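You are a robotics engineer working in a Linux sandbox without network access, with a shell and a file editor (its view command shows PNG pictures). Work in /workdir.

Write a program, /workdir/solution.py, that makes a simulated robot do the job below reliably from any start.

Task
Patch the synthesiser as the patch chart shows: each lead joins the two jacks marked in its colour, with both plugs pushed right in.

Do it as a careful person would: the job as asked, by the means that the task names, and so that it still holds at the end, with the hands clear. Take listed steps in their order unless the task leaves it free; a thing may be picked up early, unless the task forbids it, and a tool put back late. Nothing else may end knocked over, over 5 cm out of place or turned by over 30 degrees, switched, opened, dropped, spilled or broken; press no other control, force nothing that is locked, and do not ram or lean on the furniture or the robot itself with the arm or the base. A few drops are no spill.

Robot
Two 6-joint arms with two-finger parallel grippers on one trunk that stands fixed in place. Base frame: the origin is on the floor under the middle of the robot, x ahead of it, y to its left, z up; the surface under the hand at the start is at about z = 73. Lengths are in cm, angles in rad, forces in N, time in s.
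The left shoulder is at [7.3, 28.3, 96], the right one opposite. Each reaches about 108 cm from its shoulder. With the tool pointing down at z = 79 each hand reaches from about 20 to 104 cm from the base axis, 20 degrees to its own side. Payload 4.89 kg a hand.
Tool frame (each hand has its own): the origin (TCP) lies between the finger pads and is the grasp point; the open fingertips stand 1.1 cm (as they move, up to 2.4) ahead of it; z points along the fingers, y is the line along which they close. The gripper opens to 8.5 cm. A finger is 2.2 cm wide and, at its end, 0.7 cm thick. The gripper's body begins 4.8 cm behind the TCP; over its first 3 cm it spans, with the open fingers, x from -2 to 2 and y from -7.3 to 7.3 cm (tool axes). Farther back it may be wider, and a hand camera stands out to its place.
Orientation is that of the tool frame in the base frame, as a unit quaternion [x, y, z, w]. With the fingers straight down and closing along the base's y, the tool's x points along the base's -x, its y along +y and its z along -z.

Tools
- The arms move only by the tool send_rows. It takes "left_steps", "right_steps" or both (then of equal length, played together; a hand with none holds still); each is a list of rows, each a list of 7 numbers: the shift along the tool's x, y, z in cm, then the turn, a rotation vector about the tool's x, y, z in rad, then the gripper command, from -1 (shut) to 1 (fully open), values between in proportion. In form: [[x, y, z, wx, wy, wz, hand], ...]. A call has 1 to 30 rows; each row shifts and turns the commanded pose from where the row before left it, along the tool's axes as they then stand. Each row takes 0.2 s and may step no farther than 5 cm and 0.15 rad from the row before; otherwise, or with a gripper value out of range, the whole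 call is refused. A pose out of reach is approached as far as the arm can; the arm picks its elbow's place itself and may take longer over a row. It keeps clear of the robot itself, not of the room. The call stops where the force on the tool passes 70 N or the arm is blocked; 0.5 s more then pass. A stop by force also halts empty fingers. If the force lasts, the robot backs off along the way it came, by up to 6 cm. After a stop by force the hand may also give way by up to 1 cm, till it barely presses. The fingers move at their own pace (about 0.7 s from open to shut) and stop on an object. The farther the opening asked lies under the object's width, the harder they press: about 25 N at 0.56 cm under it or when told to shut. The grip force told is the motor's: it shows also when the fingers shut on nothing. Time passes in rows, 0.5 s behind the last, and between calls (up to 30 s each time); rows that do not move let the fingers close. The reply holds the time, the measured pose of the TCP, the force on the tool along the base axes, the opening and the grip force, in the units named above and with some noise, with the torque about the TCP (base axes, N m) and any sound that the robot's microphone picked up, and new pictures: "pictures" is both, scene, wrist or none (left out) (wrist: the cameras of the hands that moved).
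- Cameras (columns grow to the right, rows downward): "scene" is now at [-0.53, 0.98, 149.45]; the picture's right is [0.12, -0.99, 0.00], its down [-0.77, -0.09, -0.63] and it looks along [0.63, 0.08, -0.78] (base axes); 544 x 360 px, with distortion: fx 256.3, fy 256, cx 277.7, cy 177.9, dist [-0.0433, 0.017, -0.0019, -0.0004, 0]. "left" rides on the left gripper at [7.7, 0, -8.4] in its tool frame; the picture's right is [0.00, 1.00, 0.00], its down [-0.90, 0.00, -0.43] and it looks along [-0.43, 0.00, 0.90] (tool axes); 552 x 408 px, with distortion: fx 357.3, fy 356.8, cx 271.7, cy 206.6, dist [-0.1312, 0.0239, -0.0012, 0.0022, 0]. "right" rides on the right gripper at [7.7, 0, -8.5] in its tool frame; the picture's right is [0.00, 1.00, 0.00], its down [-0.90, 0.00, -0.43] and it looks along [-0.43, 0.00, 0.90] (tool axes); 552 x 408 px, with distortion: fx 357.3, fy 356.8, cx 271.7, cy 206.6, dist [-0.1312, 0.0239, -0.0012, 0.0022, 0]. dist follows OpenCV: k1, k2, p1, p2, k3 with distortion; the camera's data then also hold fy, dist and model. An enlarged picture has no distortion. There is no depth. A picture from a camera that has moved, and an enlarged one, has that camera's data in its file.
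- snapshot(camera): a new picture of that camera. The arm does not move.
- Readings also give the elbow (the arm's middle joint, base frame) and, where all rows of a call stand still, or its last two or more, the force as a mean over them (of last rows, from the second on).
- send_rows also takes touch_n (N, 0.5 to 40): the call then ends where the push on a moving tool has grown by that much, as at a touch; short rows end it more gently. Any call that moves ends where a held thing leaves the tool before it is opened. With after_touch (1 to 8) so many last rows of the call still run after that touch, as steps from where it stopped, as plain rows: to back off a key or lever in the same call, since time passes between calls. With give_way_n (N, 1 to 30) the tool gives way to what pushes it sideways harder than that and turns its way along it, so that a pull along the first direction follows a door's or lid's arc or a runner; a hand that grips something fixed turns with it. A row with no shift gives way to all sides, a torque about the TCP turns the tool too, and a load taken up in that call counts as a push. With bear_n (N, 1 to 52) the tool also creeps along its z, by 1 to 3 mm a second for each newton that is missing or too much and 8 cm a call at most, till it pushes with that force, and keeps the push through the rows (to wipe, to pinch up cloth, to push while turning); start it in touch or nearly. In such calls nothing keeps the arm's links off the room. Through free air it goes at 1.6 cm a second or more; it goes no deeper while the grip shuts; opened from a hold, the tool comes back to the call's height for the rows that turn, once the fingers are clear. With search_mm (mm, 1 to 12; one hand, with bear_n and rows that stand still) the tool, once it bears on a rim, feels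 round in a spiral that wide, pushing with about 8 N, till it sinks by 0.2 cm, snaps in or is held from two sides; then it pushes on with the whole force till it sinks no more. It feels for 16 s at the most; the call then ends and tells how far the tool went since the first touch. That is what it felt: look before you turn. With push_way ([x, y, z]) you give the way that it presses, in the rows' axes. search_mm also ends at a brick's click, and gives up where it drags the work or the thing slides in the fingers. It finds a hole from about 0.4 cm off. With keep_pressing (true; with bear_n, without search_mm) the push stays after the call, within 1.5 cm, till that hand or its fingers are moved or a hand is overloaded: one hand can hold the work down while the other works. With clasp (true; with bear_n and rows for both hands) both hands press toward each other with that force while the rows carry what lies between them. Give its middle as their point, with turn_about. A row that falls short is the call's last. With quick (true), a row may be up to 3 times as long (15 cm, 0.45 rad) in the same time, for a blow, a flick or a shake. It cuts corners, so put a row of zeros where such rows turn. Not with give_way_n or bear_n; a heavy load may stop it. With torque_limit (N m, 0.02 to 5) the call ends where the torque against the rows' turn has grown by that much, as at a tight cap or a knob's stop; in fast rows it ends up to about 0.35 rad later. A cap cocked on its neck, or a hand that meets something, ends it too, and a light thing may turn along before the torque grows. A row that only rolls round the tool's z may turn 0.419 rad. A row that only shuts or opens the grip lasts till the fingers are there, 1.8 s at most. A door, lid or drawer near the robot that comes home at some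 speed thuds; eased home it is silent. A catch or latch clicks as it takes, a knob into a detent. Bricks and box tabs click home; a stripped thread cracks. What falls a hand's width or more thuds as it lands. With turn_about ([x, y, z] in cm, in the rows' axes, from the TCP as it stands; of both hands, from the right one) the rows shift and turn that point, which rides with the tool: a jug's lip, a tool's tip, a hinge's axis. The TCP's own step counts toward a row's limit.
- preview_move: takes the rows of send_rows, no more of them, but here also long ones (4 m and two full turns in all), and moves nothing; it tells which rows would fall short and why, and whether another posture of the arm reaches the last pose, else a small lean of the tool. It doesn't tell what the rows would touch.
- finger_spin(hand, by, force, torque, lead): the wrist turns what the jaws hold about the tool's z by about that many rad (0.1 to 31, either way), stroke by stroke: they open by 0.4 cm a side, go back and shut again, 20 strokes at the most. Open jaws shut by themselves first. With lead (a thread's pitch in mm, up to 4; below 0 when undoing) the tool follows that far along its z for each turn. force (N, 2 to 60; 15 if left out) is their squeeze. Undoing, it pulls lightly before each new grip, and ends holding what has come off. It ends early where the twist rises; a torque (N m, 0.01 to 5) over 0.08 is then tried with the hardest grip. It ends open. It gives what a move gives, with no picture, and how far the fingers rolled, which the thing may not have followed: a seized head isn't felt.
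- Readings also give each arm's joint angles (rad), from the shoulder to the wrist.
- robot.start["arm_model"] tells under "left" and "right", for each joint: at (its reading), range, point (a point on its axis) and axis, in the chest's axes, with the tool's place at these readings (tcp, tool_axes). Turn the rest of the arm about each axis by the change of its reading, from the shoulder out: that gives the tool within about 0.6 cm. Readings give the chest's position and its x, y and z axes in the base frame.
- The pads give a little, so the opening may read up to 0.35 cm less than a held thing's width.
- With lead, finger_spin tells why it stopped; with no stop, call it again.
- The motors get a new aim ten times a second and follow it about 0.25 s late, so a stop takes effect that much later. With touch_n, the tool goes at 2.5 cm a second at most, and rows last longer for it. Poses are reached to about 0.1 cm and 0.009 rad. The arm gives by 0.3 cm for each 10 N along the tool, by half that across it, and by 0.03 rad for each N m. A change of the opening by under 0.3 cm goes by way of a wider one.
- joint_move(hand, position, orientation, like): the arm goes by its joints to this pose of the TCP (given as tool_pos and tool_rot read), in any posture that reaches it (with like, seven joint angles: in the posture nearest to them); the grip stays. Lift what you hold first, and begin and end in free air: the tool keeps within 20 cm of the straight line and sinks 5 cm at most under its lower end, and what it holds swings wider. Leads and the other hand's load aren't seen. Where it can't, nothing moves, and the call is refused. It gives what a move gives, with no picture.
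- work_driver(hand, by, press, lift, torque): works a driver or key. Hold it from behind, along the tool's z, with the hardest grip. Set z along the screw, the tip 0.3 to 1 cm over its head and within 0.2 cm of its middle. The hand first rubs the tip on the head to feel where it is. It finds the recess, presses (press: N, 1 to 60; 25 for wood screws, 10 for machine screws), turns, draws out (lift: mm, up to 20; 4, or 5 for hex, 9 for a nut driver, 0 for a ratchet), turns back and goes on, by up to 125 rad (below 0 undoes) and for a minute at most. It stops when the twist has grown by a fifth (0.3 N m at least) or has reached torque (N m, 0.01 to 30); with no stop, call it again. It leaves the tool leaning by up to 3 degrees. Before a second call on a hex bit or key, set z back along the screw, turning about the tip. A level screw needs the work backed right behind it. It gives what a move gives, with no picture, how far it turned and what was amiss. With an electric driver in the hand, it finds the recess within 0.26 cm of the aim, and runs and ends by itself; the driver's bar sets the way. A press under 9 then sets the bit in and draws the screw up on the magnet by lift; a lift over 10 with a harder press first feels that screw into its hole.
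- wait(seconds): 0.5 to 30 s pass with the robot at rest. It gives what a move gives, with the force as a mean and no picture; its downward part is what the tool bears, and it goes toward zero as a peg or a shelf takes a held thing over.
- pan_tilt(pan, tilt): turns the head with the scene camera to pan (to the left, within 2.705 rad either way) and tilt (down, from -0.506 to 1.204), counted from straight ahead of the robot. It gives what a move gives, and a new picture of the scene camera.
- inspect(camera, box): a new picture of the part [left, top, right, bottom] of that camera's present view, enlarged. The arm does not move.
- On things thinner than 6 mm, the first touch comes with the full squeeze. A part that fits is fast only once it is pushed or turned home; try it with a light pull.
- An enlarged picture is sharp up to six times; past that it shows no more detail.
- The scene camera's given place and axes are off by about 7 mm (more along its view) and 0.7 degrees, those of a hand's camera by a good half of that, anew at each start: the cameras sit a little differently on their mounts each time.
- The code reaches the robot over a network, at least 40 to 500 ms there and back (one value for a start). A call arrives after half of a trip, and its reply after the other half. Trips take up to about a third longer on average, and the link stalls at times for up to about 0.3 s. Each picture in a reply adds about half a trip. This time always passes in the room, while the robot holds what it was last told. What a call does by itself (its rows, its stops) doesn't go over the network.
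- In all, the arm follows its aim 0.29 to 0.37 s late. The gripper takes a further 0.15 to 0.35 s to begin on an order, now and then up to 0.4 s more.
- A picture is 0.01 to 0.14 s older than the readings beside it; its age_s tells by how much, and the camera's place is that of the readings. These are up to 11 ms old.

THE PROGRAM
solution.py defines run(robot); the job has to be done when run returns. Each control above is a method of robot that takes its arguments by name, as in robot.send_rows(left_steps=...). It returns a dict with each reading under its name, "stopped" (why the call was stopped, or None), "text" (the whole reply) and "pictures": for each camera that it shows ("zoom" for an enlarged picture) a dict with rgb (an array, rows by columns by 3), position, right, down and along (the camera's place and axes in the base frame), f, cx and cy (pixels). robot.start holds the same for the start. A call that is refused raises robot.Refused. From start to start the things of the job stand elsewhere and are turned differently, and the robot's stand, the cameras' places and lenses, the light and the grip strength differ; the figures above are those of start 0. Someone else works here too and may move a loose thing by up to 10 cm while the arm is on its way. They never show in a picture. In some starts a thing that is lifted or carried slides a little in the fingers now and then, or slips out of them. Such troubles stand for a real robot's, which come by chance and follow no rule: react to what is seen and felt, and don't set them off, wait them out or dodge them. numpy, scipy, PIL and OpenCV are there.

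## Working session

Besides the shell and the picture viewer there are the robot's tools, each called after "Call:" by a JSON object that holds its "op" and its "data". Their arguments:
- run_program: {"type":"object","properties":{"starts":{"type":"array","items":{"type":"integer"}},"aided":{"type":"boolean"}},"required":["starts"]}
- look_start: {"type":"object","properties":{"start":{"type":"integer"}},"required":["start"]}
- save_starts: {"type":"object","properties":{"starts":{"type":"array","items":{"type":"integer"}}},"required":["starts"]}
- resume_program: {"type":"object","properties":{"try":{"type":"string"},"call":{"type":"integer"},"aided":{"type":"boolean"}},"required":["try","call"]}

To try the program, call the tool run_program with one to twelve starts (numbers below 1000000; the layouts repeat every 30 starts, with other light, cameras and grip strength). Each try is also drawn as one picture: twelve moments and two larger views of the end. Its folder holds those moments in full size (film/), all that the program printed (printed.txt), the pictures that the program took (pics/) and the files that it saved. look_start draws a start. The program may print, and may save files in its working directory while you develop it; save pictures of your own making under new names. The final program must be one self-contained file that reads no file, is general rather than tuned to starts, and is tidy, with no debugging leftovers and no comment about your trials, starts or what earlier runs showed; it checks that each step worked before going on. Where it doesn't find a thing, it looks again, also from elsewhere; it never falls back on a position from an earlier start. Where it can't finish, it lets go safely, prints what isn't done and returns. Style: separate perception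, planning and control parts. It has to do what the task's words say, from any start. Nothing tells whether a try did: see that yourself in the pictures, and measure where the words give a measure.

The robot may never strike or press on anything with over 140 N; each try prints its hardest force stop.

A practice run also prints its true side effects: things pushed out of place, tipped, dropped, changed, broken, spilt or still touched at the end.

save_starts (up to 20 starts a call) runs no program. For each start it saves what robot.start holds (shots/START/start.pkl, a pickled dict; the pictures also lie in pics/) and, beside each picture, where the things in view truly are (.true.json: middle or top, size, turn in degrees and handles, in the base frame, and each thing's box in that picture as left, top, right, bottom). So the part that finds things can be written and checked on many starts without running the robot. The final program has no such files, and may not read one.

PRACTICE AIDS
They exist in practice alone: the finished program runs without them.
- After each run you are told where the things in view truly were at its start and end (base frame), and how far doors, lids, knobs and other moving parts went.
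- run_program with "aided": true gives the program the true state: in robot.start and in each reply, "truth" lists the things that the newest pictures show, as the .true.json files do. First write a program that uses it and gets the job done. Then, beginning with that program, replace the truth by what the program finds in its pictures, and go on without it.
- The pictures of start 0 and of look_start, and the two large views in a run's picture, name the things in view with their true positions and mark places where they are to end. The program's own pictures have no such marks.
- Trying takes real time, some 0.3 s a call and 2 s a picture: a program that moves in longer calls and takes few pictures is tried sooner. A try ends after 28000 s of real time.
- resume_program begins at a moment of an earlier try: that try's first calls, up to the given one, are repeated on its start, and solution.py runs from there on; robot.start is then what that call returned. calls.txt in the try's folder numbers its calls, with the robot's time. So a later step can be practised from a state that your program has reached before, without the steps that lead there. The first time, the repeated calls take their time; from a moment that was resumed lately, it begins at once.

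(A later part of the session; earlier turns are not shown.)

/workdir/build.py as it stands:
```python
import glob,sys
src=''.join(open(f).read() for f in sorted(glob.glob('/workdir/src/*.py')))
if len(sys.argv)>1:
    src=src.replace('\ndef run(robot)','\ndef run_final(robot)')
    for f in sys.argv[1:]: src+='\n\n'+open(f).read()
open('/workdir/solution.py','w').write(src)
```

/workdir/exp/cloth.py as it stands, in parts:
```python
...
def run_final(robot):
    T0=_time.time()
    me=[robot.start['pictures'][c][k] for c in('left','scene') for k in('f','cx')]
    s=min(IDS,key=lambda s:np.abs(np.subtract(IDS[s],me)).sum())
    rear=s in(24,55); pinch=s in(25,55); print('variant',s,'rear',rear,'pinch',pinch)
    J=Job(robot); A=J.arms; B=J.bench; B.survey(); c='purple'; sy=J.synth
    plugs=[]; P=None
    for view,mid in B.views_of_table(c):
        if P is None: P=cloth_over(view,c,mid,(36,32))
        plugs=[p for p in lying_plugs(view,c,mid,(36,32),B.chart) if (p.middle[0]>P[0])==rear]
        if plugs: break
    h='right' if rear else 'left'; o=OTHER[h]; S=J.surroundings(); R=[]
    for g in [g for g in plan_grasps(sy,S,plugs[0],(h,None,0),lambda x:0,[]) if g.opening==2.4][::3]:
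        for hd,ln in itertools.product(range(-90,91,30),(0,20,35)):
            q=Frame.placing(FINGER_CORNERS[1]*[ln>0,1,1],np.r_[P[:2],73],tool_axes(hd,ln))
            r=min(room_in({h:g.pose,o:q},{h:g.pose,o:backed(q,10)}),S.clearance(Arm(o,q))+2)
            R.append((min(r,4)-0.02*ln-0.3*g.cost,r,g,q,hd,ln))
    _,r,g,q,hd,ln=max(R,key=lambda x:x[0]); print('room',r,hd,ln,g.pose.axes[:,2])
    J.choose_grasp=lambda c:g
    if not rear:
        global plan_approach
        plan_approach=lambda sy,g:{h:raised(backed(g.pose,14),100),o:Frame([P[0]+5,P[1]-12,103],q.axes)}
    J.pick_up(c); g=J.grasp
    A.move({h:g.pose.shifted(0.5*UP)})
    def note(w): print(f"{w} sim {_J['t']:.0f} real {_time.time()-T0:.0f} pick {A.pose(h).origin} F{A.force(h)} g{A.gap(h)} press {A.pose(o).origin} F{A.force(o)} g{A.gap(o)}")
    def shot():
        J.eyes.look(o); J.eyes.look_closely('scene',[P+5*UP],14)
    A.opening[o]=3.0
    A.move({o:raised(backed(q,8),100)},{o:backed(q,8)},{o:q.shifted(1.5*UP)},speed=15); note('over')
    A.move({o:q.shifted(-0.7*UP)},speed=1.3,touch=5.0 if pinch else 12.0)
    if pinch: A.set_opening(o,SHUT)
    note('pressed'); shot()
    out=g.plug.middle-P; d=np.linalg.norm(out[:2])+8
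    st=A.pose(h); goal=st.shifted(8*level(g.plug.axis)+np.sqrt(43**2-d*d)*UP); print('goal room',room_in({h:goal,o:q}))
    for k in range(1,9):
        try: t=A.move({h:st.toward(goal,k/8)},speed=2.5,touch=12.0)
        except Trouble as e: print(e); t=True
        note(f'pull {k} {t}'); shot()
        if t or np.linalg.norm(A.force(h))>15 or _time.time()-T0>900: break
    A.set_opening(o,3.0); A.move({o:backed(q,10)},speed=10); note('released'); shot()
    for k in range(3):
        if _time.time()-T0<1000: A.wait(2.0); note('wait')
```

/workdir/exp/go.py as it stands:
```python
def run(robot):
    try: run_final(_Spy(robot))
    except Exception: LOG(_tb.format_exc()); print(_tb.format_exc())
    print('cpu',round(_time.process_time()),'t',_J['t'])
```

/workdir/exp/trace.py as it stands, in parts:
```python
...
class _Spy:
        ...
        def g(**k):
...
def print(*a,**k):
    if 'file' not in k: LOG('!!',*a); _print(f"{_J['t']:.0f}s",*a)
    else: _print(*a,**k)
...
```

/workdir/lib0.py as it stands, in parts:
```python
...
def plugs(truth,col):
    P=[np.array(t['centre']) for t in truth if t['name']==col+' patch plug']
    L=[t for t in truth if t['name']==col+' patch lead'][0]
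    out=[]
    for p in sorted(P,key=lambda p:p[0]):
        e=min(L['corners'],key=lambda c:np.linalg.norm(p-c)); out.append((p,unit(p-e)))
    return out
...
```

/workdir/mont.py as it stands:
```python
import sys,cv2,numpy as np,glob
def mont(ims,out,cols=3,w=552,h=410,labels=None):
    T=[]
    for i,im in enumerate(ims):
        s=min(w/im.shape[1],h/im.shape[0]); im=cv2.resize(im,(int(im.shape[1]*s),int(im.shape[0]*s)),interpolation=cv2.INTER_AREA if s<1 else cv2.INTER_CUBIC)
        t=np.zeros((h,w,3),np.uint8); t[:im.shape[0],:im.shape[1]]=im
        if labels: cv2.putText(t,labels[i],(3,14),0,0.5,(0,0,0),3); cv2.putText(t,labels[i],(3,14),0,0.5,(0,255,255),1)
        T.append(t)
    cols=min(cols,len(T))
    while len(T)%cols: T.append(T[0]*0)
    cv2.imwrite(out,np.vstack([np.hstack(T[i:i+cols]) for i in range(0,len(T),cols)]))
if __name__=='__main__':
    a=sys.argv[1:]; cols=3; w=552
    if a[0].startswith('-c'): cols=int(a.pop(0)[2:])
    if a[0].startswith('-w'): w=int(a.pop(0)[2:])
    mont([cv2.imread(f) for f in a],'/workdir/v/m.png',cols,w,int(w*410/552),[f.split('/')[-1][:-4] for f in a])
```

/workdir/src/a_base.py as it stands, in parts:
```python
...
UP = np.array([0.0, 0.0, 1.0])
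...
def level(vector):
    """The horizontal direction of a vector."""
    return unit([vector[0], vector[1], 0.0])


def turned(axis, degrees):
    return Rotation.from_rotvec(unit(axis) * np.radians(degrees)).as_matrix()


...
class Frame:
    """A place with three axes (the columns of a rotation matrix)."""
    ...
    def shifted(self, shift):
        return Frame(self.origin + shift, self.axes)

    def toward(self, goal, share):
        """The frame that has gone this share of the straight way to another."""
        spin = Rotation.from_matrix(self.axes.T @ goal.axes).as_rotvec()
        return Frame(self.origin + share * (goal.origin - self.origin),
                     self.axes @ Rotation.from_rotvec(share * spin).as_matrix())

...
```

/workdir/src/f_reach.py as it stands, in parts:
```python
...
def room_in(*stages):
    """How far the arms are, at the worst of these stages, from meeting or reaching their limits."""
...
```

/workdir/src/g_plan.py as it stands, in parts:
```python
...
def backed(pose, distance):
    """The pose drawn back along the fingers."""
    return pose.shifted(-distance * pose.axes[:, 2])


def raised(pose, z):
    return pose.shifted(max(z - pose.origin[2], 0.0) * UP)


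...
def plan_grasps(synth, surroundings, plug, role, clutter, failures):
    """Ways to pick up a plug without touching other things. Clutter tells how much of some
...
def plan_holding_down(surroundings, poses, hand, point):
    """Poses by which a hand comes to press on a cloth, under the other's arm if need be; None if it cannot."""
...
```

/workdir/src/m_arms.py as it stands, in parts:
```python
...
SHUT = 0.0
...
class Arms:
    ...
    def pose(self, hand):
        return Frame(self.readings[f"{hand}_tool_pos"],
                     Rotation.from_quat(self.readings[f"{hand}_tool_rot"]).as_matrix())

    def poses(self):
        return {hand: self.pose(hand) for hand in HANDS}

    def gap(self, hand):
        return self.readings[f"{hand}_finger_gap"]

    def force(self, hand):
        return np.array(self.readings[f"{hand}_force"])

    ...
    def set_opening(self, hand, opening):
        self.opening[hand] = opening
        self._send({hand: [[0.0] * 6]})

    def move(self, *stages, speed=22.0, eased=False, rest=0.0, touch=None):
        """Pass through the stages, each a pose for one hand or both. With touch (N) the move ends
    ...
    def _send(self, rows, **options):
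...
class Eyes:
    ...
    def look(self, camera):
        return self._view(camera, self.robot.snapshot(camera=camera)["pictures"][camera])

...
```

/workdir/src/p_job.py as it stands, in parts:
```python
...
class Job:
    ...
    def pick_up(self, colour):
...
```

```bash
cd /workdir; python3 - <<'E'
s=open('exp/cloth.py').read()
s=s.replace("rear=s in(24,55); pinch=s in(25,55); print('variant',s,'rear',rear,'pinch',pinch)","rear=True; low=s>30; pinch=s in(25,54); print('variant',s,'low',low,'pinch',pinch)")
i=s.index("    for g in [g for"); j=s.index("    J.pick_up(c)")
s=s[:i]+"    g=min(plan_grasps(sy,S,plugs[0],(h,None,0),lambda x:0,[]),key=lambda g:g.cost); J.choose_grasp=lambda c:g\n"+s[j:]
s=s.replace("A.move({o:raised(backed(q,8),100)},{o:backed(q,8)},{o:q.shifted(1.5*UP)},speed=15)","*W,q=plan_holding_down(S,A.poses(),o,P); A.move(*({o:w} for w in W),{o:q.shifted(1.5*UP)},speed=15)")
s=s.replace("    for k in range(1,9):\n        try: t=A.move({h:st.toward(goal,k/8)}","    if low: goal=st.shifted(16*level(g.plug.axis)+12*UP)\n    for k in range(1,7):\n        try: t=A.move({h:st.toward(goal,k/6)}")
s=s.replace("pick {A.pose(h).origin} F","pick {A.pose(h).origin.round()} F")
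open('exp/cloth.py','w').write(s)
E
python3 build.py exp/trace.py exp/cloth.py exp/go.py; python3 -c "import solution"
```

```text
(no output)
```

Call:
{"op": "run_program", "data": {"starts": [24,54,25,55], "aided": true}}

```text
start 24: the program ran to its end; ended at 80 s after 50 calls; force stops 0; side effects: red shirt was pushed out of place; patch purple b is still touched; picture: runs/029_start24/film.png
truly, at the start (base frame, cm): red patch lead middle [71.7, 29.4, 73.2]; red patch plug middle [55.3, 29.9, 73.5], turned 92.0 degrees; red patch plug middle [88.1, 29.0, 73.5], turned -100.0 degrees; yellow patch lead middle [62.2, 24.0, 73.2]; yellow patch plug middle [46.3, 28.1, 73.5], turned -108.0 degrees; yellow patch plug middle [78.1, 20.0, 73.5], turned 77.0 degrees; blue patch lead middle [58.2, -15.2, 73.2]; blue patch plug middle [41.9, -16.4, 73.5], turned 97.0 degrees; blue patch plug middle [74.6, -14.1, 73.5], turned -134.0 degrees; green patch lead middle [67.3, -18.4, 73.2]; green patch plug middle [50.9, -19.8, 73.5], turned 96.0 degrees; green patch plug middle [83.6, -17.0, 73.5], turned -88.0 degrees; purple patch lead middle [58.1, -31.0, 73.4]; purple patch plug middle [42.5, -36.1, 73.5], turned 90.0 degrees; purple patch plug middle [73.5, -25.3, 73.5], turned -72.0 degrees; synthesiser oscillator knob middle [61.3, 14.1, 78.7], turned to 0.0 degrees (shut 0.0, open 280.0)
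truly, at the end (base frame, cm): yellow patch plug middle [78.1, 20.0, 73.5], turned 77.0 degrees; blue patch lead middle [58.2, -15.2, 73.2]; blue patch plug middle [41.9, -16.4, 73.5], turned 97.0 degrees; blue patch plug middle [74.6, -14.1, 73.5], turned -134.0 degrees; green patch lead middle [67.3, -18.4, 73.2]; green patch plug middle [83.6, -17.0, 73.5], turned -88.0 degrees; purple patch lead middle [73.0, -26.6, 90.7]; purple patch plug middle [67.7, -28.2, 75.4], turned 15.0 degrees; purple patch plug middle [81.0, -22.5, 102.5], turned 113.0 degrees; red t-shirt middle [68.5, -37.3, 75.7]; synthesiser amplifier knob middle [61.6, -9.6, 78.7], turned to 0.0 degrees (shut 0.0, open 280.0); synthesiser modulator knob middle [61.6, -5.0, 78.7], turned to 140.0 degrees (shut 0.0, open 280.0); synthesiser envelope knob middle [61.5, -0.4, 78.7], turned to 0.0 degrees (shut 0.0, open 280.0); synthesiser middle [56.9, 3.0, 75.7], turned -89.0 degrees; patch chart middle [99.0, 4.1, 86.3], turned -94.0 degrees
truly, parts that move: synthesiser oscillator knob turns from 0 (shut) to 280 (open) degrees: 0 at the start, 0 to 0 on the way, 0 at the end; synthesiser amplifier knob turns from 0 (shut) to 280 (open) degrees: 0 at the start, 0 to 0 on the way, 0 at the end; synthesiser modulator knob turns from 0 (shut) to 280 (open) degrees: 140 at the start, 140 to 140 on the way, 140 at the end; synthesiser envelope knob turns from 0 (shut) to 280 (open) degrees: 0 at the start, 0 to 0 on the way, 0 at the end
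0s variant 24 low False pinch False
19s [array([ 46.52, -34.64,  73.48]), array([ 55.07, -31.64,  73.48])]
31s (60, 35, 10.0, 10.0) 4.202195200618647
38s over sim 38 real 56 pick [ 73. -25.  76.] F[-0.5 -0.1 -0.6] g1.0 press [ 51.5  -36.16  77.07] F[-0.6 -0.8  0.9] g2.99
41s pressed sim 41 real 79 pick [ 73. -25.  76.] F[ 1.1 -0.4  0.2] g1.0 press [ 51.49 -36.22  75.78] F[-0.4  1.   1.4] g2.99
41s goal room 7.127347162203691
45s pull 1 False sim 45 real 127 pick [ 74. -25.  81.] F[-2.4 -0.8 -0.7] g1.0 press [ 51.41 -36.2   75.78] F[ 2.1 -0.1  3.2] g2.99
49s pull 2 False sim 49 real 192 pick [ 76. -24.  85.] F[-5.5 -2.3 -1.5] g1.0 press [ 51.58 -36.12  75.8 ] F[5.2 2.1 2.6] g3.05
54s pull 3 False sim 54 real 287 pick [ 77. -24.  90.] F[-4.7 -0.9 -3.6] g1.0 press [ 51.62 -36.14  75.84] F[4.3 1.4 3.3] g3.11
58s pull 4 False sim 58 real 382 pick [ 78. -24.  95.] F[-3.5 -2.4 -3.6] g1.0 press [ 51.53 -36.21  75.82] F[2.9 1.2 2.5] g3.0
62s pull 5 False sim 62 real 503 pick [ 80. -23.  99.] F[-4.4 -0.7 -4.1] g1.0 press [ 51.56 -36.17  75.9 ] F[3.2 1.9 4.1] g3.06
66s pull 6 False sim 66 real 613 pick [ 81. -23. 104.] F[-0.4  0.1 -2.2] g1.0 press [ 51.42 -36.24  75.75] F[1.3 1.  1.6] g2.98
70s released sim 70 real 671 pick [ 81. -23. 104.] F[ 0.1 -0.3 -0.4] g1.0 press [ 48.86 -31.2   83.67] F[ 0.5  0.5 -0.1] g2.98
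74s wait sim 74 real 698 pick [ 81. -23. 104.] F[ 0.2  0.5 -0.5] g1.0 press [ 48.86 -31.22  83.7 ] F[-0.2 -0.5 -0.1] g2.98
77s wait sim 77 real 702 pick [ 81. -23. 104.] F[ 0.  -1.  -0.1] g1.0 press [ 48.86 -31.22  83.7 ] F[ 0.  -0.2 -0.6] g2.98
80s wait sim 80 real 705 pick [ 81. -23. 104.] F[-0.7 -1.4  0.1] g1.0 press [ 48.86 -31.22  83.7 ] F[-0.2 -0.3  0.8] g2.98
80s cpu 4 t 79.6

start 54: the program ran to its end; ended at 56 s after 39 calls; force stops 0; side effects: patch purple b is still touched; picture: runs/029_start54/film.png
truly, at the start (base frame, cm): red patch lead middle [71.7, 29.4, 73.2]; red patch plug middle [55.3, 29.8, 73.5], turned 92.0 degrees; red patch plug middle [88.1, 29.0, 73.5], turned -100.0 degrees; yellow patch lead middle [62.2, 24.0, 73.2]; yellow patch plug middle [46.3, 28.1, 73.5], turned -108.0 degrees; yellow patch plug middle [78.1, 20.0, 73.5], turned 77.0 degrees; blue patch lead middle [58.2, -15.3, 73.2]; blue patch plug middle [41.9, -16.5, 73.5], turned 97.0 degrees; blue patch plug middle [74.6, -14.1, 73.5], turned -134.0 degrees; green patch lead middle [67.3, -18.4, 73.2]; green patch plug middle [50.9, -19.9, 73.5], turned 96.0 degrees; green patch plug middle [83.6, -17.0, 73.5], turned -88.0 degrees; purple patch lead middle [58.1, -31.0, 73.4]; purple patch plug middle [42.5, -36.2, 73.5], turned 90.0 degrees; purple patch plug middle [73.5, -25.3, 73.5], turned -72.0 degrees; synthesiser oscillator knob middle [61.3, 14.1, 78.7], turned to 0.0 degrees (shut 0.0, open 280.0)
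truly, at the end (base frame, cm): blue patch lead middle [58.2, -15.3, 73.2]; blue patch plug middle [41.9, -16.5, 73.5], turned 97.0 degrees; blue patch plug middle [74.6, -14.1, 73.5], turned -134.0 degrees; green patch lead middle [67.3, -18.4, 73.2]; green patch plug middle [83.6, -17.0, 73.5], turned -88.0 degrees; purple patch lead middle [62.0, -28.8, 74.9]; purple patch plug middle [46.2, -32.6, 73.5], turned 98.0 degrees; purple patch plug middle [77.5, -24.0, 77.2], turned -68.0 degrees; red t-shirt middle [61.9, -42.2, 74.1]; synthesiser middle [56.9, 2.9, 75.7], turned -89.0 degrees; patch chart middle [99.0, 4.1, 86.3], turned -94.0 degrees
truly, parts that move: synthesiser oscillator knob turns from 0 (shut) to 280 (open) degrees: 0 at the start, 0 to 0 on the way, 0 at the end; synthesiser amplifier knob turns from 0 (shut) to 280 (open) degrees: 0 at the start, 0 to 0 on the way, 0 at the end; synthesiser modulator knob turns from 0 (shut) to 280 (open) degrees: 140 at the start, 140 to 140 on the way, 140 at the end
0s variant 54 low True pinch True
16s [array([ 46.47, -34.93,  73.48]), array([ 55.02, -31.78,  73.48])]
27s (60, 35, 10.0, 10.0) 4.202195200618647
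34s over sim 34 real 58 pick [ 73. -25.  76.] F[ 0.  -0.5 -0.6] g0.99 press [ 51.17 -36.41  77.31] F[-0.5  0.7  0.4] g2.99
38s pressed sim 38 real 98 pick [ 73. -25.  76.] F[-0.7 -0.3 -0.5] g0.99 press [ 51.43 -36.33  75.81] F[0.1 0.  2.7] g0.23
38s goal room 7.079639326182175
40s pull 1 False sim 40 real 165 pick [ 75. -25.  78.] F[-7.1 -4.1 -1.7] g0.99 press [ 51.68 -36.18  75.82] F[6.4 3.1 2.7] g0.23
43s pull 2 True sim 43 real 277 pick [ 77. -24.  79.] F[-8.7 -4.4 -0.5] g0.99 press [ 52.61 -35.67  75.98] F[9.3 3.9 1.5] g0.23
48s released sim 48 real 404 pick [ 77. -24.  79.] F[0.9 0.6 0.2] g0.99 press [ 48.38 -31.49  83.73] F[-0.2 -0.5  0.4] g3.04
51s wait sim 51 real 410 pick [ 77. -24.  79.] F[ 0.4 -0.7 -0.5] g0.99 press [ 48.4  -31.49  83.76] F[0.7 0.2 0.4] g3.04
53s wait sim 53 real 412 pick [ 77. -24.  79.] F[ 0.3 -0.1 -0.4] g0.99 press [ 48.4  -31.49  83.76] F[-0.7  0.8 -0.6] g3.04
56s wait sim 56 real 416 pick [ 77. -24.  79.] F[0.1 0.5 0.2] g0.99 press [ 48.4  -31.48  83.76] F[-0.9 -0.3 -0.3] g3.04
56s cpu 4 t 56.0

start 25: the program ran to its end; ended at 64 s after 39 calls; force stops 0; side effects: red shirt was pushed out of place; patch purple b is still touched; red shirt is still touched; picture: runs/029_start25/film.png
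truly, at the start (base frame, cm): red patch lead middle [75.0, 24.2, 73.2]; red patch plug middle [58.7, 23.8, 73.5], turned 95.0 degrees; red patch plug middle [91.4, 24.6, 73.5], turned -97.0 degrees; yellow patch lead middle [68.3, 8.8, 73.2]; yellow patch plug middle [52.1, 6.2, 73.5], turned -83.0 degrees; yellow patch plug middle [84.5, 11.4, 73.5], turned 101.0 degrees; blue patch lead middle [70.7, -19.6, 73.2]; blue patch plug middle [54.7, -23.1, 73.5], turned 105.0 degrees; blue patch plug middle [86.7, -16.2, 73.5], turned -169.0 degrees; green patch lead middle [69.6, -27.1, 73.2]; green patch plug middle [53.2, -26.9, 73.5], turned 90.0 degrees; green patch plug middle [86.0, -27.5, 73.5], turned -94.0 degrees; purple patch lead middle [67.5, -35.6, 73.3]; purple patch plug middle [51.5, -39.2, 73.5], turned 85.0 degrees; purple patch plug middle [83.4, -31.6, 73.5], turned -79.0 degrees; synthesiser oscillator knob middle [68.5, 9.2, 78.7], turned to 0.0 degrees (shut 0.0, open 280.0)
truly, at the end (base frame, cm): blue patch lead middle [70.7, -19.6, 73.2]; blue patch plug middle [54.7, -23.1, 73.5], turned 105.0 degrees; blue patch plug middle [86.7, -16.2, 73.5], turned -169.0 degrees; green patch lead middle [69.6, -27.1, 73.2]; green patch plug middle [53.2, -26.9, 73.5], turned 90.0 degrees; green patch plug middle [86.0, -27.5, 73.5], turned -94.0 degrees; purple patch lead middle [69.5, -34.0, 81.0]; purple patch plug middle [55.3, -37.0, 74.7], turned 22.0 degrees; purple patch plug middle [85.5, -31.2, 82.9], turned -57.0 degrees; red t-shirt middle [68.7, -45.1, 74.6]; synthesiser middle [64.1, -1.9, 75.7], turned -90.0 degrees; patch chart middle [110.5, -5.0, 86.3], turned -72.0 degrees
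truly, parts that move: synthesiser oscillator knob turns from 0 (shut) to 280 (open) degrees: 0 at the start, 0 to 0 on the way, 0 at the end; synthesiser amplifier knob turns from 0 (shut) to 280 (open) degrees: 0 at the start, 0 to 0 on the way, 0 at the end; synthesiser modulator knob turns from 0 (shut) to 280 (open) degrees: 140 at the start, 140 to 140 on the way, 140 at the end
0s variant 25 low False pinch True
17s [array([ 56.32, -38.02,  73.48]), array([ 62.47, -36.67,  73.48])]
28s (60, 35, 10.0, 4.0) 4.202195200618647
35s over sim 35 real 60 pick [ 83. -32.  76.] F[-0.3  0.2  0.1] g1.0 press [ 60.7  -40.33  77.03] F[-0.1  0.7  0.4] g3.03
43s pressed sim 43 real 147 pick [ 83. -32.  76.] F[-0.1 -0.6  0.1] g1.0 press [ 60.57 -40.27  75.78] F[-0.3  0.5  2.3] g0.32
43s goal room -0.8622583797186536
47s pull 1 False sim 47 real 199 pick [ 84. -31.  81.] F[-3.2 -1.5 -1.2] g1.0 press [ 60.69 -40.22  75.79] F[2.7 1.3 2.3] g0.32
51s pull 2 True sim 51 real 277 pick [ 85. -31.  85.] F[-7.3 -2.7 -3.9] g1.0 press [ 61.62 -39.78  76.24] F[6.4 2.9 3.9] g0.22
55s released sim 55 real 354 pick [ 85. -31.  85.] F[-3.3  0.3  0.6] g1.0 press [ 57.26 -35.46  83.61] F[ 1.9  0.  -1.1] g2.99
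59s wait sim 59 real 395 pick [ 85. -31.  85.] F[-1.4  0.4 -0.1] g1.0 press [ 57.26 -35.48  83.6 ] F[ 2.7 -0.1  0.5] g2.99
61s wait sim 61 real 422 pick [ 85. -31.  85.] F[-2.1 -0.3  0.1] g1.0 press [ 57.26 -35.48  83.6 ] F[ 2.6 -0.1  0.2] g2.99
64s wait sim 64 real 449 pick [ 85. -31.  85.] F[-2.2 -0.5 -0.3] g1.0 press [ 57.26 -35.48  83.6 ] F[ 2.4 -0.3 -0.2] g2.99
64s cpu 4 t 64.0

start 55: the program ran to its end; ended at 51 s after 39 calls; force stops 0; side effects: none; picture: runs/029_start55/film.png
truly, at the start (base frame, cm): red patch lead middle [75.0, 24.3, 73.2]; red patch plug middle [58.6, 23.8, 73.5], turned 95.0 degrees; red patch plug middle [91.4, 24.7, 73.5], turned -97.0 degrees; yellow patch lead middle [68.3, 8.8, 73.2]; yellow patch plug middle [52.1, 6.2, 73.5], turned -83.0 degrees; yellow patch plug middle [84.5, 11.5, 73.5], turned 101.0 degrees; blue patch lead middle [70.7, -19.6, 73.2]; blue patch plug middle [54.7, -23.0, 73.5], turned 105.0 degrees; blue patch plug middle [86.8, -16.1, 73.5], turned -169.0 degrees; green patch lead middle [69.6, -27.1, 73.2]; green patch plug middle [53.2, -26.9, 73.5], turned 90.0 degrees; green patch plug middle [86.0, -27.5, 73.5], turned -94.0 degrees; purple patch lead middle [67.5, -35.6, 73.3]; purple patch plug middle [51.5, -39.2, 73.5], turned 85.0 degrees; purple patch plug middle [83.4, -31.6, 73.5], turned -79.0 degrees; synthesiser oscillator knob middle [68.5, 9.2, 78.7], turned to 0.0 degrees (shut 0.0, open 280.0)
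truly, at the end (base frame, cm): blue patch lead middle [70.7, -19.6, 73.2]; blue patch plug middle [86.8, -16.1, 73.5], turned -169.0 degrees; green patch lead middle [69.6, -26.9, 73.3]; green patch plug middle [53.2, -26.8, 73.5], turned 92.0 degrees; green patch plug middle [86.0, -27.4, 73.5], turned -98.0 degrees; purple patch lead middle [67.6, -37.1, 74.0]; purple patch plug middle [51.9, -39.3, 73.5], turned 96.0 degrees; purple patch plug middle [78.4, -28.0, 73.6], turned -10.0 degrees; red t-shirt middle [74.0, -49.0, 74.1]; patch chart middle [110.5, -5.0, 86.3], turned -72.0 degrees; synthesiser middle [64.1, -1.9, 75.7], turned -90.0 degrees
truly, parts that move: synthesiser oscillator knob turns from 0 (shut) to 280 (open) degrees: 0 at the start, 0 to 0 on the way, 0 at the end; synthesiser amplifier knob turns from 0 (shut) to 280 (open) degrees: 0 at the start, 0 to 0 on the way, 0 at the end
0s variant 55 low True pinch False
15s [array([ 56.23, -37.93,  73.48]), array([ 62.23, -36.58,  73.48])]
26s (60, 35, 10.0, 4.0) 4.202195200618647
33s over sim 33 real 53 pick [ 83. -32.  76.] F[ 0.1  0.6 -0.8] g1.0 press [ 60.13 -40.09  76.49] F[ 0.4 -0.3 -0.1] g2.99
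35s pressed sim 35 real 73 pick [ 83. -32.  76.] F[-0.3 -0.2  0.8] g1.0 press [ 60.2  -40.22  75.72] F[0.  1.6 7.3] g3.0
35s goal room -0.5922741710517982
38s pull 1 False sim 38 real 129 pick [ 86. -31.  78.] F[-4.1 -0.2 -0.6] g1.0 press [ 60.36 -40.23  75.73] F[2.2 0.8 7.7] g3.05
41s pull 2 False sim 41 real 216 pick [ 88. -31.  80.] F[-9.2 -3.2 -2.9] g1.0 press [ 60.57 -40.11  75.67] F[8.1 2.6 7.4] g3.17
45s pull 3 False sim 45 real 288 pick [ 91. -30.  82.] F[-11.3  -3.8  -2.5] g1.0 press [ 60.71 -40.04  75.62] F[10.4  2.8  5.5] g3.2
47s the move stopped: stopped in row 7 (right hand): the held thing left the tool; the commanded pose is now the measured one
47s pull 4 True sim 47 real 370 pick [ 93. -29.  84.] F[ 0.2  0.1 -1.3] g0.0 press [ 60.21 -40.23  75.66] F[-1.3 -0.1  0.5] g4.13
51s Traceback (most recent call last):
  File "solution.py", line 1951, in run
    try: run_final(_Spy(robot))
         ~~~~~~~~~^^^^^^^^^^^^^
  File "solution.py", line 1945, in run_final
    A.set_opening(o,3.0); A.move({o:backed(q,10)},speed=10); note('released'); shot()
                          ~~~~~~^^^^^^^^^^^^^^^^^^^^^^^^^^^
  File "solution.py", line 1201, in move
    raise Trouble(f"the {hand} hand fell short of its goal")
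<run_path>.Trouble: the left hand fell short of its goal

51s cpu 4 t 50.6
```

```bash
cd /workdir; f() { ls runs/029_start$1/pics/*_left.png | tail -$2; }; python3 mont.py -c5 -w340 $(f 24 8) $(f 54 4 | tail -3) $(f 25 4) $(f 55 5); tail -22 runs/029_start55/trace.txt | grep TEXT | cut -c1-300
```

```text
(no output)
```

View /workdir/v/m.png

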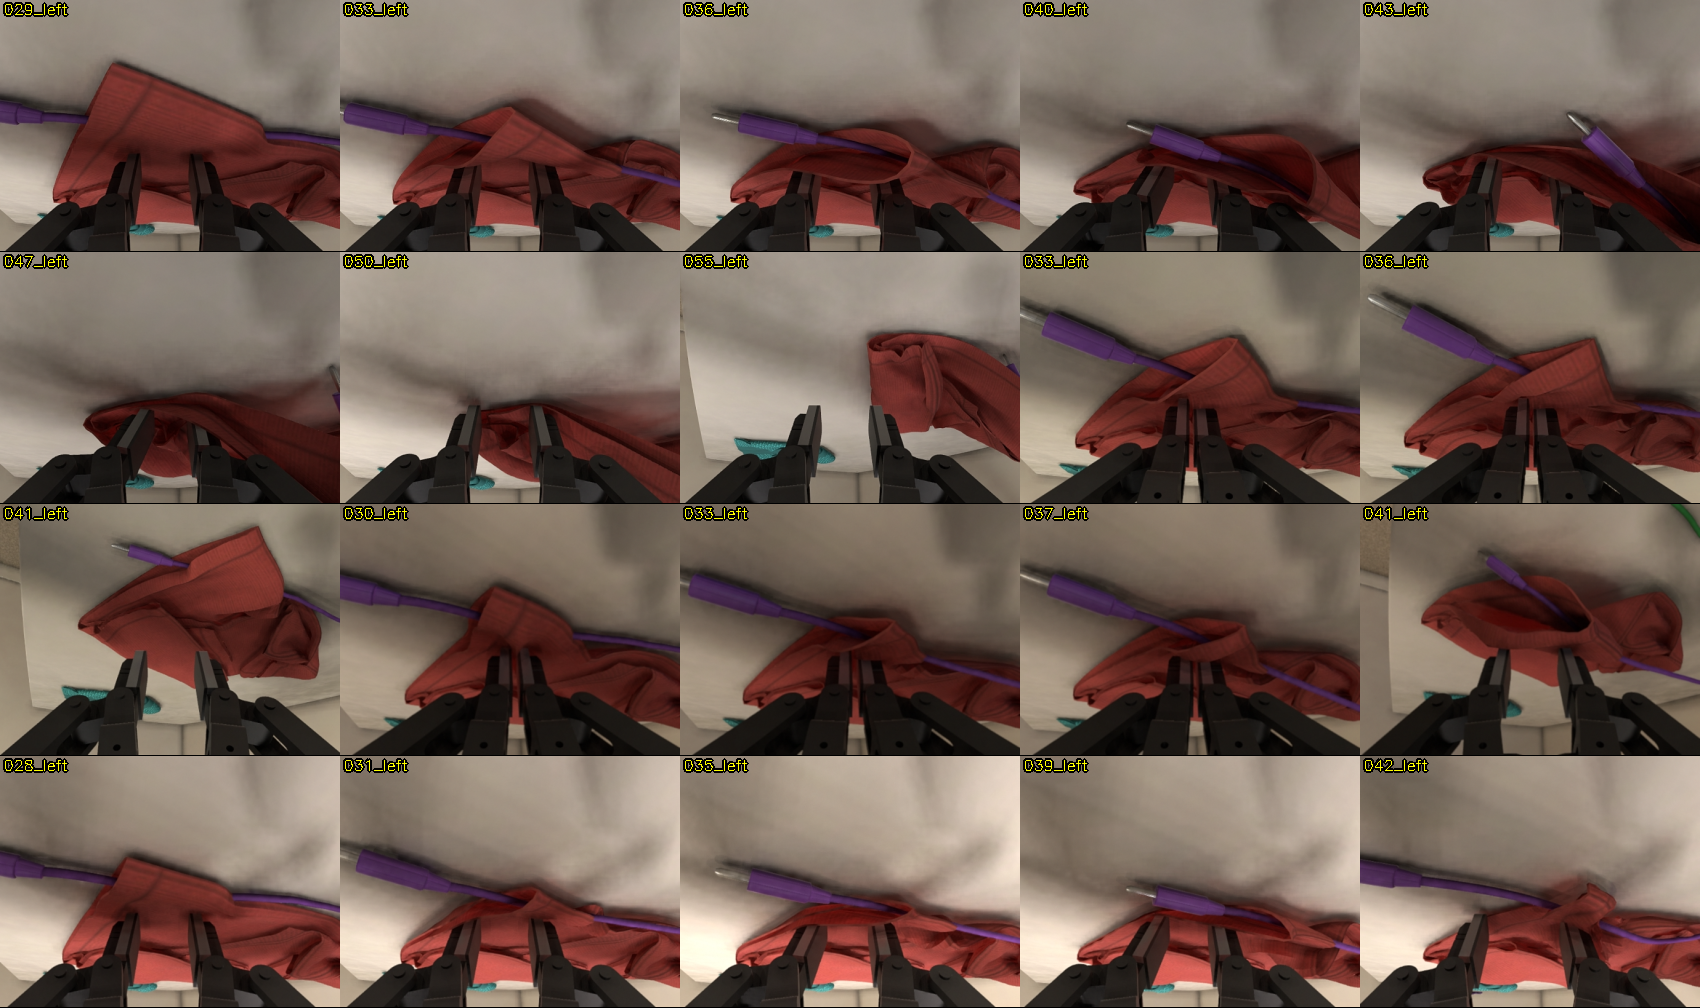

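```bash
cd /workdir; python3 - <<'E'
s=open('exp/cloth.py').read()
i=s.index("    J.pick_up(c)")
s=s[:i]+'''    J.pick_up(c); g=J.grasp
    A.set_opening(h,2.0); on=g.pose.shifted(-3.6*g.plug.axis)
    A.move({h:on.shifted(0.6*UP)}); A.move({h:on.shifted(-0.05*UP)},speed=1.3,touch=3.0); A.set_opening(h,SHUT)
    R=np.linalg.norm((on.origin-P)[:2])-2.0; way=turned(UP,30)@turned([0,-1,0],25 if low else 40)@[1,0,0]
    st=Frame(P+R*way+2*UP,turned(UP,10)@on.axes); goal=st.shifted(25*way)
    A.move({h:on.shifted(2*UP-1*g.plug.axis)},{h:st},speed=8)
    def note(w): print(f"{w} real {_time.time()-T0:.0f} F{np.linalg.norm(A.force(h)):.0f} g{A.gap(h)} press {A.pose(o).origin} F{A.force(o).round()} g{A.gap(o)}")
    def shot():
        J.eyes.look(o); J.eyes.look(h)
    A.opening[o]=2.5 if pinch else SHUT
    *W,q=plan_holding_down(S,A.poses(),o,P); A.move(*({o:w} for w in W),{o:q.shifted(1.0*UP)},speed=15)
    A.move({o:q.shifted(-0.7*UP)},speed=1.3,touch=5.0)
    if pinch: A.set_opening(o,SHUT)
    A._send({o:[[0.0]*6]*3},bear_n=25.0,keep_pressing=True,push_way=(-UP@A.pose(o).axes).tolist())
    note('pressed'); shot(); print('goal room',room_in({h:goal,o:q}))
    for k in (2,3,4,5,6,8):
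        try: t=A.move({h:st.toward(goal,k/8)},speed=2.5,touch=float(max(32-np.linalg.norm(A.force(h)),2)))
        except Trouble as e: print(e); t=True
        note(f'pull {k} {t}'); shot()
        if t or _time.time()-T0>750: break
    if np.linalg.norm(A.force(h))>4: A.move({h:st},speed=15)
    A.set_opening(o,3.0); A.move({o:backed(A.pose(o),10)},speed=10); note('released'); shot()
'''
s=s.replace("low=s>30","low=s%30==24")
open('exp/cloth.py','w').write(s)
E
python3 build.py exp/trace.py exp/cloth.py exp/go.py; python3 -c "import solution"
```

```text
(no output)
```

Call:
{"op": "run_program", "data": {"starts": [24,54,25,55], "aided": true}}

```text
start 24: the program ran to its end; ended at 73 s after 41 calls; force stops 0; side effects: patch purple is still touched; picture: runs/030_start24/film.png
truly, at the start (base frame, cm): red patch lead middle [71.7, 29.4, 73.2]; red patch plug middle [55.3, 29.9, 73.5], turned 92.0 degrees; red patch plug middle [88.1, 29.0, 73.5], turned -100.0 degrees; yellow patch lead middle [62.2, 24.0, 73.2]; yellow patch plug middle [46.3, 28.1, 73.5], turned -108.0 degrees; yellow patch plug middle [78.1, 20.0, 73.5], turned 77.0 degrees; blue patch lead middle [58.2, -15.2, 73.2]; blue patch plug middle [41.9, -16.4, 73.5], turned 97.0 degrees; blue patch plug middle [74.6, -14.1, 73.5], turned -134.0 degrees; green patch lead middle [67.3, -18.4, 73.2]; green patch plug middle [50.9, -19.8, 73.5], turned 96.0 degrees; green patch plug middle [83.6, -17.0, 73.5], turned -88.0 degrees; purple patch lead middle [58.1, -31.0, 73.4]; purple patch plug middle [42.5, -36.1, 73.5], turned 90.0 degrees; purple patch plug middle [73.5, -25.3, 73.5], turned -72.0 degrees; synthesiser oscillator knob middle [61.3, 14.1,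 78.7], turned to 0.0 degrees (shut 0.0, open 280.0)
truly, at the end (base frame, cm): blue patch lead middle [58.2, -15.2, 73.2]; blue patch plug middle [41.9, -16.4, 73.5], turned 97.0 degrees; blue patch plug middle [74.6, -14.1, 73.5], turned -134.0 degrees; green patch lead middle [67.3, -18.4, 73.2]; green patch plug middle [50.9, -19.8, 73.5], turned 96.0 degrees; green patch plug middle [83.6, -17.0, 73.5], turned -88.0 degrees; purple patch lead middle [56.4, -32.0, 76.6]; purple patch plug middle [41.3, -36.5, 73.5], turned -73.0 degrees; purple patch plug middle [70.4, -26.4, 81.5], turned 116.0 degrees; red t-shirt middle [63.1, -43.9, 74.1]; synthesiser middle [56.9, 3.0, 75.7], turned -89.0 degrees; patch chart middle [99.0, 4.1, 86.3], turned -94.0 degrees
truly, parts that move: synthesiser oscillator knob turns from 0 (shut) to 280 (open) degrees: 0 at the start, 0 to 0 on the way, 0 at the end; synthesiser amplifier knob turns from 0 (shut) to 280 (open) degrees: 0 at the start, 0 to 0 on the way, 0 at the end
0s variant 24 low True pinch False
19s [array([ 46.52, -34.67,  73.48]), array([ 55.07, -31.67,  73.48])]
41s (30, 35, 10.0, 10.0) 4.202195200618647
51s pressed real 286 F1 g0.28 press [ 51.81 -36.26  75.76] F[-3.  3. 24.] g0.02
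51s goal room 4.513582276979832
56s pull 2 False real 366 F16 g0.28 press [ 52.24 -36.16  75.73] F[ 8.  5. 24.] g0.02
59s pull 3 True real 500 F16 g0.28 press [ 52.61 -35.97  75.71] F[16.  9. 25.] g0.02
71s released real 639 F2 g0.28 press [ 46.84 -33.38  82.33] F[-0.  0.  0.] g3.01
71s cpu 4 t 71.4

start 54: the program ran to its end; ended at 55 s after 38 calls; force stops 0; side effects: patch purple is still touched; red shirt is still touched; picture: runs/030_start54/film.png
truly, at the start (base frame, cm): red patch lead middle [71.7, 29.4, 73.2]; red patch plug middle [55.3, 29.8, 73.5], turned 92.0 degrees; red patch plug middle [88.1, 29.0, 73.5], turned -100.0 degrees; yellow patch lead middle [62.2, 24.0, 73.2]; yellow patch plug middle [46.3, 28.1, 73.5], turned -108.0 degrees; yellow patch plug middle [78.1, 20.0, 73.5], turned 77.0 degrees; blue patch lead middle [58.2, -15.3, 73.2]; blue patch plug middle [41.9, -16.5, 73.5], turned 97.0 degrees; blue patch plug middle [74.6, -14.1, 73.5], turned -134.0 degrees; green patch lead middle [67.3, -18.4, 73.2]; green patch plug middle [50.9, -19.9, 73.5], turned 96.0 degrees; green patch plug middle [83.6, -17.0, 73.5], turned -88.0 degrees; purple patch lead middle [58.1, -31.0, 73.4]; purple patch plug middle [42.5, -36.2, 73.5], turned 90.0 degrees; purple patch plug middle [73.5, -25.3, 73.5], turned -72.0 degrees; synthesiser oscillator knob middle [61.3, 14.1, 78.7], turned to 0.0 degrees (shut 0.0, open 280.0)
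truly, at the end (base frame, cm): blue patch lead middle [58.2, -15.3, 73.2]; blue patch plug middle [41.9, -16.5, 73.5], turned 97.0 degrees; blue patch plug middle [74.6, -14.1, 73.5], turned -134.0 degrees; green patch lead middle [67.3, -18.4, 73.2]; purple patch lead middle [59.7, -31.7, 78.1]; purple patch plug middle [45.1, -35.7, 73.5], turned -83.0 degrees; purple patch plug middle [73.1, -24.9, 83.9], turned 116.0 degrees; red t-shirt middle [63.6, -44.4, 74.1]; synthesiser middle [56.9, 2.9, 75.7], turned -89.0 degrees; patch chart middle [99.0, 4.1, 86.3], turned -94.0 degrees
truly, parts that move: synthesiser oscillator knob turns from 0 (shut) to 280 (open) degrees: 0 at the start, 0 to 0 on the way, 0 at the end; synthesiser amplifier knob turns from 0 (shut) to 280 (open) degrees: 0 at the start, 0 to 0 on the way, 0 at the end; synthesiser modulator knob turns from 0 (shut) to 280 (open) degrees: 140 at the start, 140 to 140 on the way, 140 at the end
0s variant 54 low True pinch True
16s [array([ 46.46, -34.95,  73.48]), array([ 55.01, -31.8 ,  73.48])]
34s (60, 35, 10.0, 10.0) 4.202195200618647
46s pressed real 266 F1 g0.32 press [ 51.24 -36.55  75.74] F[-3.  4. 22.] g0.2
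46s goal room 4.634645320595382
50s pull 2 False real 349 F21 g0.32 press [ 51.89 -36.37  75.75] F[12.  6. 26.] g0.2
52s pull 3 True real 497 F16 g0.32 press [ 52.11 -36.22  75.77] F[16.  9. 25.] g0.2
55s Traceback (most recent call last):
  File "solution.py", line 1952, in run
    try: run_final(_Spy(robot))
         ~~~~~~~~~^^^^^^^^^^^^^
  File "solution.py", line 1947, in run_final
    if np.linalg.norm(A.force(h))>4: A.move({h:st},speed=15)
                                     ~~~~~~^^^^^^^^^^^^^^^^^
  File "solution.py", line 1198, in move
    raise Trouble(f"the move stopped: {stopped}")
<run_path>.Trouble: the move stopped: stopped in row 3 (right hand): the arm was blocked; the commanded pose is now the measured one

55s cpu 4 t 55.0

start 25: the program ran to its end; ended at 58 s after 37 calls; force stops 0; side effects: patch purple is still touched; picture: runs/030_start25/film.png
truly, at the start (base frame, cm): red patch lead middle [75.0, 24.2, 73.2]; red patch plug middle [58.7, 23.8, 73.5], turned 95.0 degrees; red patch plug middle [91.4, 24.6, 73.5], turned -97.0 degrees; yellow patch lead middle [68.3, 8.8, 73.2]; yellow patch plug middle [52.1, 6.2, 73.5], turned -83.0 degrees; yellow patch plug middle [84.5, 11.4, 73.5], turned 101.0 degrees; blue patch lead middle [70.7, -19.6, 73.2]; blue patch plug middle [54.7, -23.1, 73.5], turned 105.0 degrees; blue patch plug middle [86.7, -16.2, 73.5], turned -169.0 degrees; green patch lead middle [69.6, -27.1, 73.2]; green patch plug middle [53.2, -26.9, 73.5], turned 90.0 degrees; green patch plug middle [86.0, -27.5, 73.5], turned -94.0 degrees; purple patch lead middle [67.5, -35.6, 73.3]; purple patch plug middle [51.5, -39.2, 73.5], turned 85.0 degrees; purple patch plug middle [83.4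, -31.6, 73.5], turned -79.0 degrees; synthesiser oscillator knob middle [68.5, 9.2, 78.7], turned to 0.0 degrees (shut 0.0, open 280.0)
truly, at the end (base frame, cm): red patch lead middle [75.0, 24.2, 73.2]; blue patch lead middle [70.7, -19.6, 73.2]; blue patch plug middle [54.7, -23.1, 73.5], turned 105.0 degrees; green patch lead middle [69.6, -27.1, 73.2]; green patch plug middle [86.0, -27.5, 73.5], turned -94.0 degrees; purple patch lead middle [64.3, -35.8, 78.3]; purple patch plug middle [49.7, -36.8, 73.5], turned -91.0 degrees; purple patch plug middle [77.2, -32.2, 85.8], turned 111.0 degrees; red t-shirt middle [73.1, -49.2, 74.1]; synthesiser middle [64.1, -1.9, 75.7], turned -90.0 degrees
truly, parts that move: synthesiser oscillator knob turns from 0 (shut) to 280 (open) degrees: 0 at the start, 0 to 0 on the way, 0 at the end; synthesiser amplifier knob turns from 0 (shut) to 280 (open) degrees: 0 at the start, 0 to 0 on the way, 0 at the end; synthesiser modulator knob turns from 0 (shut) to 280 (open) degrees: 140 at the start, 140 to 140 on the way, 140 at the end
0s variant 25 low False pinch True
17s [array([ 56.46, -38.32,  73.48]), array([ 62.46, -36.67,  73.48])]
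36s (30, 35, 10.0, 4.0) 3.050703023655288
48s pressed real 397 F1 g0.3 press [ 60.9  -40.48  75.74] F[-3.  4. 22.] g0.22
48s goal room -0.27675471716153766
53s pull 2 True real 501 F16 g0.31 press [ 61.65 -40.21  75.81] F[14.  7. 25.] g0.22
58s Traceback (most recent call last):
  File "solution.py", line 1952, in run
    try: run_final(_Spy(robot))
         ~~~~~~~~~^^^^^^^^^^^^^
  File "solution.py", line 1948, in run_final
    A.set_opening(o,3.0); A.move({o:backed(A.pose(o),10)},speed=10); note('released'); shot()
                          ~~~~~~^^^^^^^^^^^^^^^^^^^^^^^^^^^^^^^^^^^
  File "solution.py", line 1198, in move
    raise Trouble(f"the move stopped: {stopped}")
<run_path>.Trouble: the move stopped: stopped in row 5 (left hand): the held thing left the tool; the commanded pose is now the measured one

58s cpu 4 t 57.8

start 55: the program ran to its end; ended at 62 s after 42 calls; force stops 0; side effects: patch purple is still touched; picture: runs/030_start55/film.png
truly, at the start (base frame, cm): red patch lead middle [75.0, 24.3, 73.2]; red patch plug middle [58.6, 23.8, 73.5], turned 95.0 degrees; red patch plug middle [91.4, 24.7, 73.5], turned -97.0 degrees; yellow patch lead middle [68.3, 8.8, 73.2]; yellow patch plug middle [52.1, 6.2, 73.5], turned -83.0 degrees; yellow patch plug middle [84.5, 11.5, 73.5], turned 101.0 degrees; blue patch lead middle [70.7, -19.6, 73.2]; blue patch plug middle [54.7, -23.0, 73.5], turned 105.0 degrees; blue patch plug middle [86.8, -16.1, 73.5], turned -169.0 degrees; green patch lead middle [69.6, -27.1, 73.2]; green patch plug middle [53.2, -26.9, 73.5], turned 90.0 degrees; green patch plug middle [86.0, -27.5, 73.5], turned -94.0 degrees; purple patch lead middle [67.5, -35.6, 73.3]; purple patch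 plug middle [51.5, -39.2, 73.5], turned 85.0 degrees; purple patch plug middle [83.4, -31.6, 73.5], turned -79.0 degrees; synthesiser oscillator knob middle [68.5, 9.2, 78.7], turned to 0.0 degrees (shut 0.0, open 280.0)
truly, at the end (base frame, cm): red patch lead middle [75.0, 24.3, 73.2]; blue patch lead middle [70.7, -19.6, 73.2]; blue patch plug middle [54.7, -23.0, 73.5], turned 105.0 degrees; green patch lead middle [69.6, -27.1, 73.2]; green patch plug middle [86.0, -27.5, 73.5], turned -94.0 degrees; purple patch lead middle [65.1, -35.9, 78.4]; purple patch plug middle [51.1, -39.6, 73.5], turned -77.0 degrees; purple patch plug middle [77.0, -31.5, 86.4], turned 110.0 degrees; red t-shirt middle [73.0, -48.5, 74.1]; synthesiser amplifier knob middle [68.7, -14.5, 78.7], turned to 0.0 degrees (shut 0.0, open 280.0); synthesiser middle [64.1, -1.9, 75.7], turned -90.0 degrees
truly, parts that move: synthesiser oscillator knob turns from 0 (shut) to 280 (open) degrees: 0 at the start, 0 to 0 on the way, 0 at the end; synthesiser amplifier knob turns from 0 (shut) to 280 (open) degrees: 0 at the start, 0 to 0 on the way, 0 at the end
0s variant 55 low False pinch False
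15s [array([ 56.4 , -38.11,  73.48]), array([ 62.4 , -36.61,  73.48])]
33s (30, 35, 10.0, 4.0) 3.4550230599558915
44s pressed real 459 F1 g0.34 press [ 59.95 -40.7   75.72] F[-2.  4. 21.] g0.0
44s goal room -0.2633660512795899
47s pull 2 False real 539 F17 g0.34 press [ 60.42 -40.58  75.74] F[ 7.  4. 25.] g0.0
50s pull 3 False real 618 F29 g0.34 press [ 60.86 -40.31  75.81] F[17. 10. 26.] g0.0
52s pull 4 True real 669 F17 g0.34 press [ 60.7  -40.39  75.74] F[12.  8. 26.] g0.0
62s Traceback (most recent call last):
  File "solution.py", line 1952, in run
    try: run_final(_Spy(robot))
         ~~~~~~~~~^^^^^^^^^^^^^
  File "solution.py", line 1948, in run_final
    A.set_opening(o,3.0); A.move({o:backed(A.pose(o),10)},speed=10); note('released'); shot()
                          ~~~~~~^^^^^^^^^^^^^^^^^^^^^^^^^^^^^^^^^^^
  File "solution.py", line 1198, in move
    raise Trouble(f"the move stopped: {stopped}")
<run_path>.Trouble: the move stopped: stopped in row 4 (left hand): the held thing left the tool; the commanded pose is now the measured one

62s cpu 4 t 62.0
```

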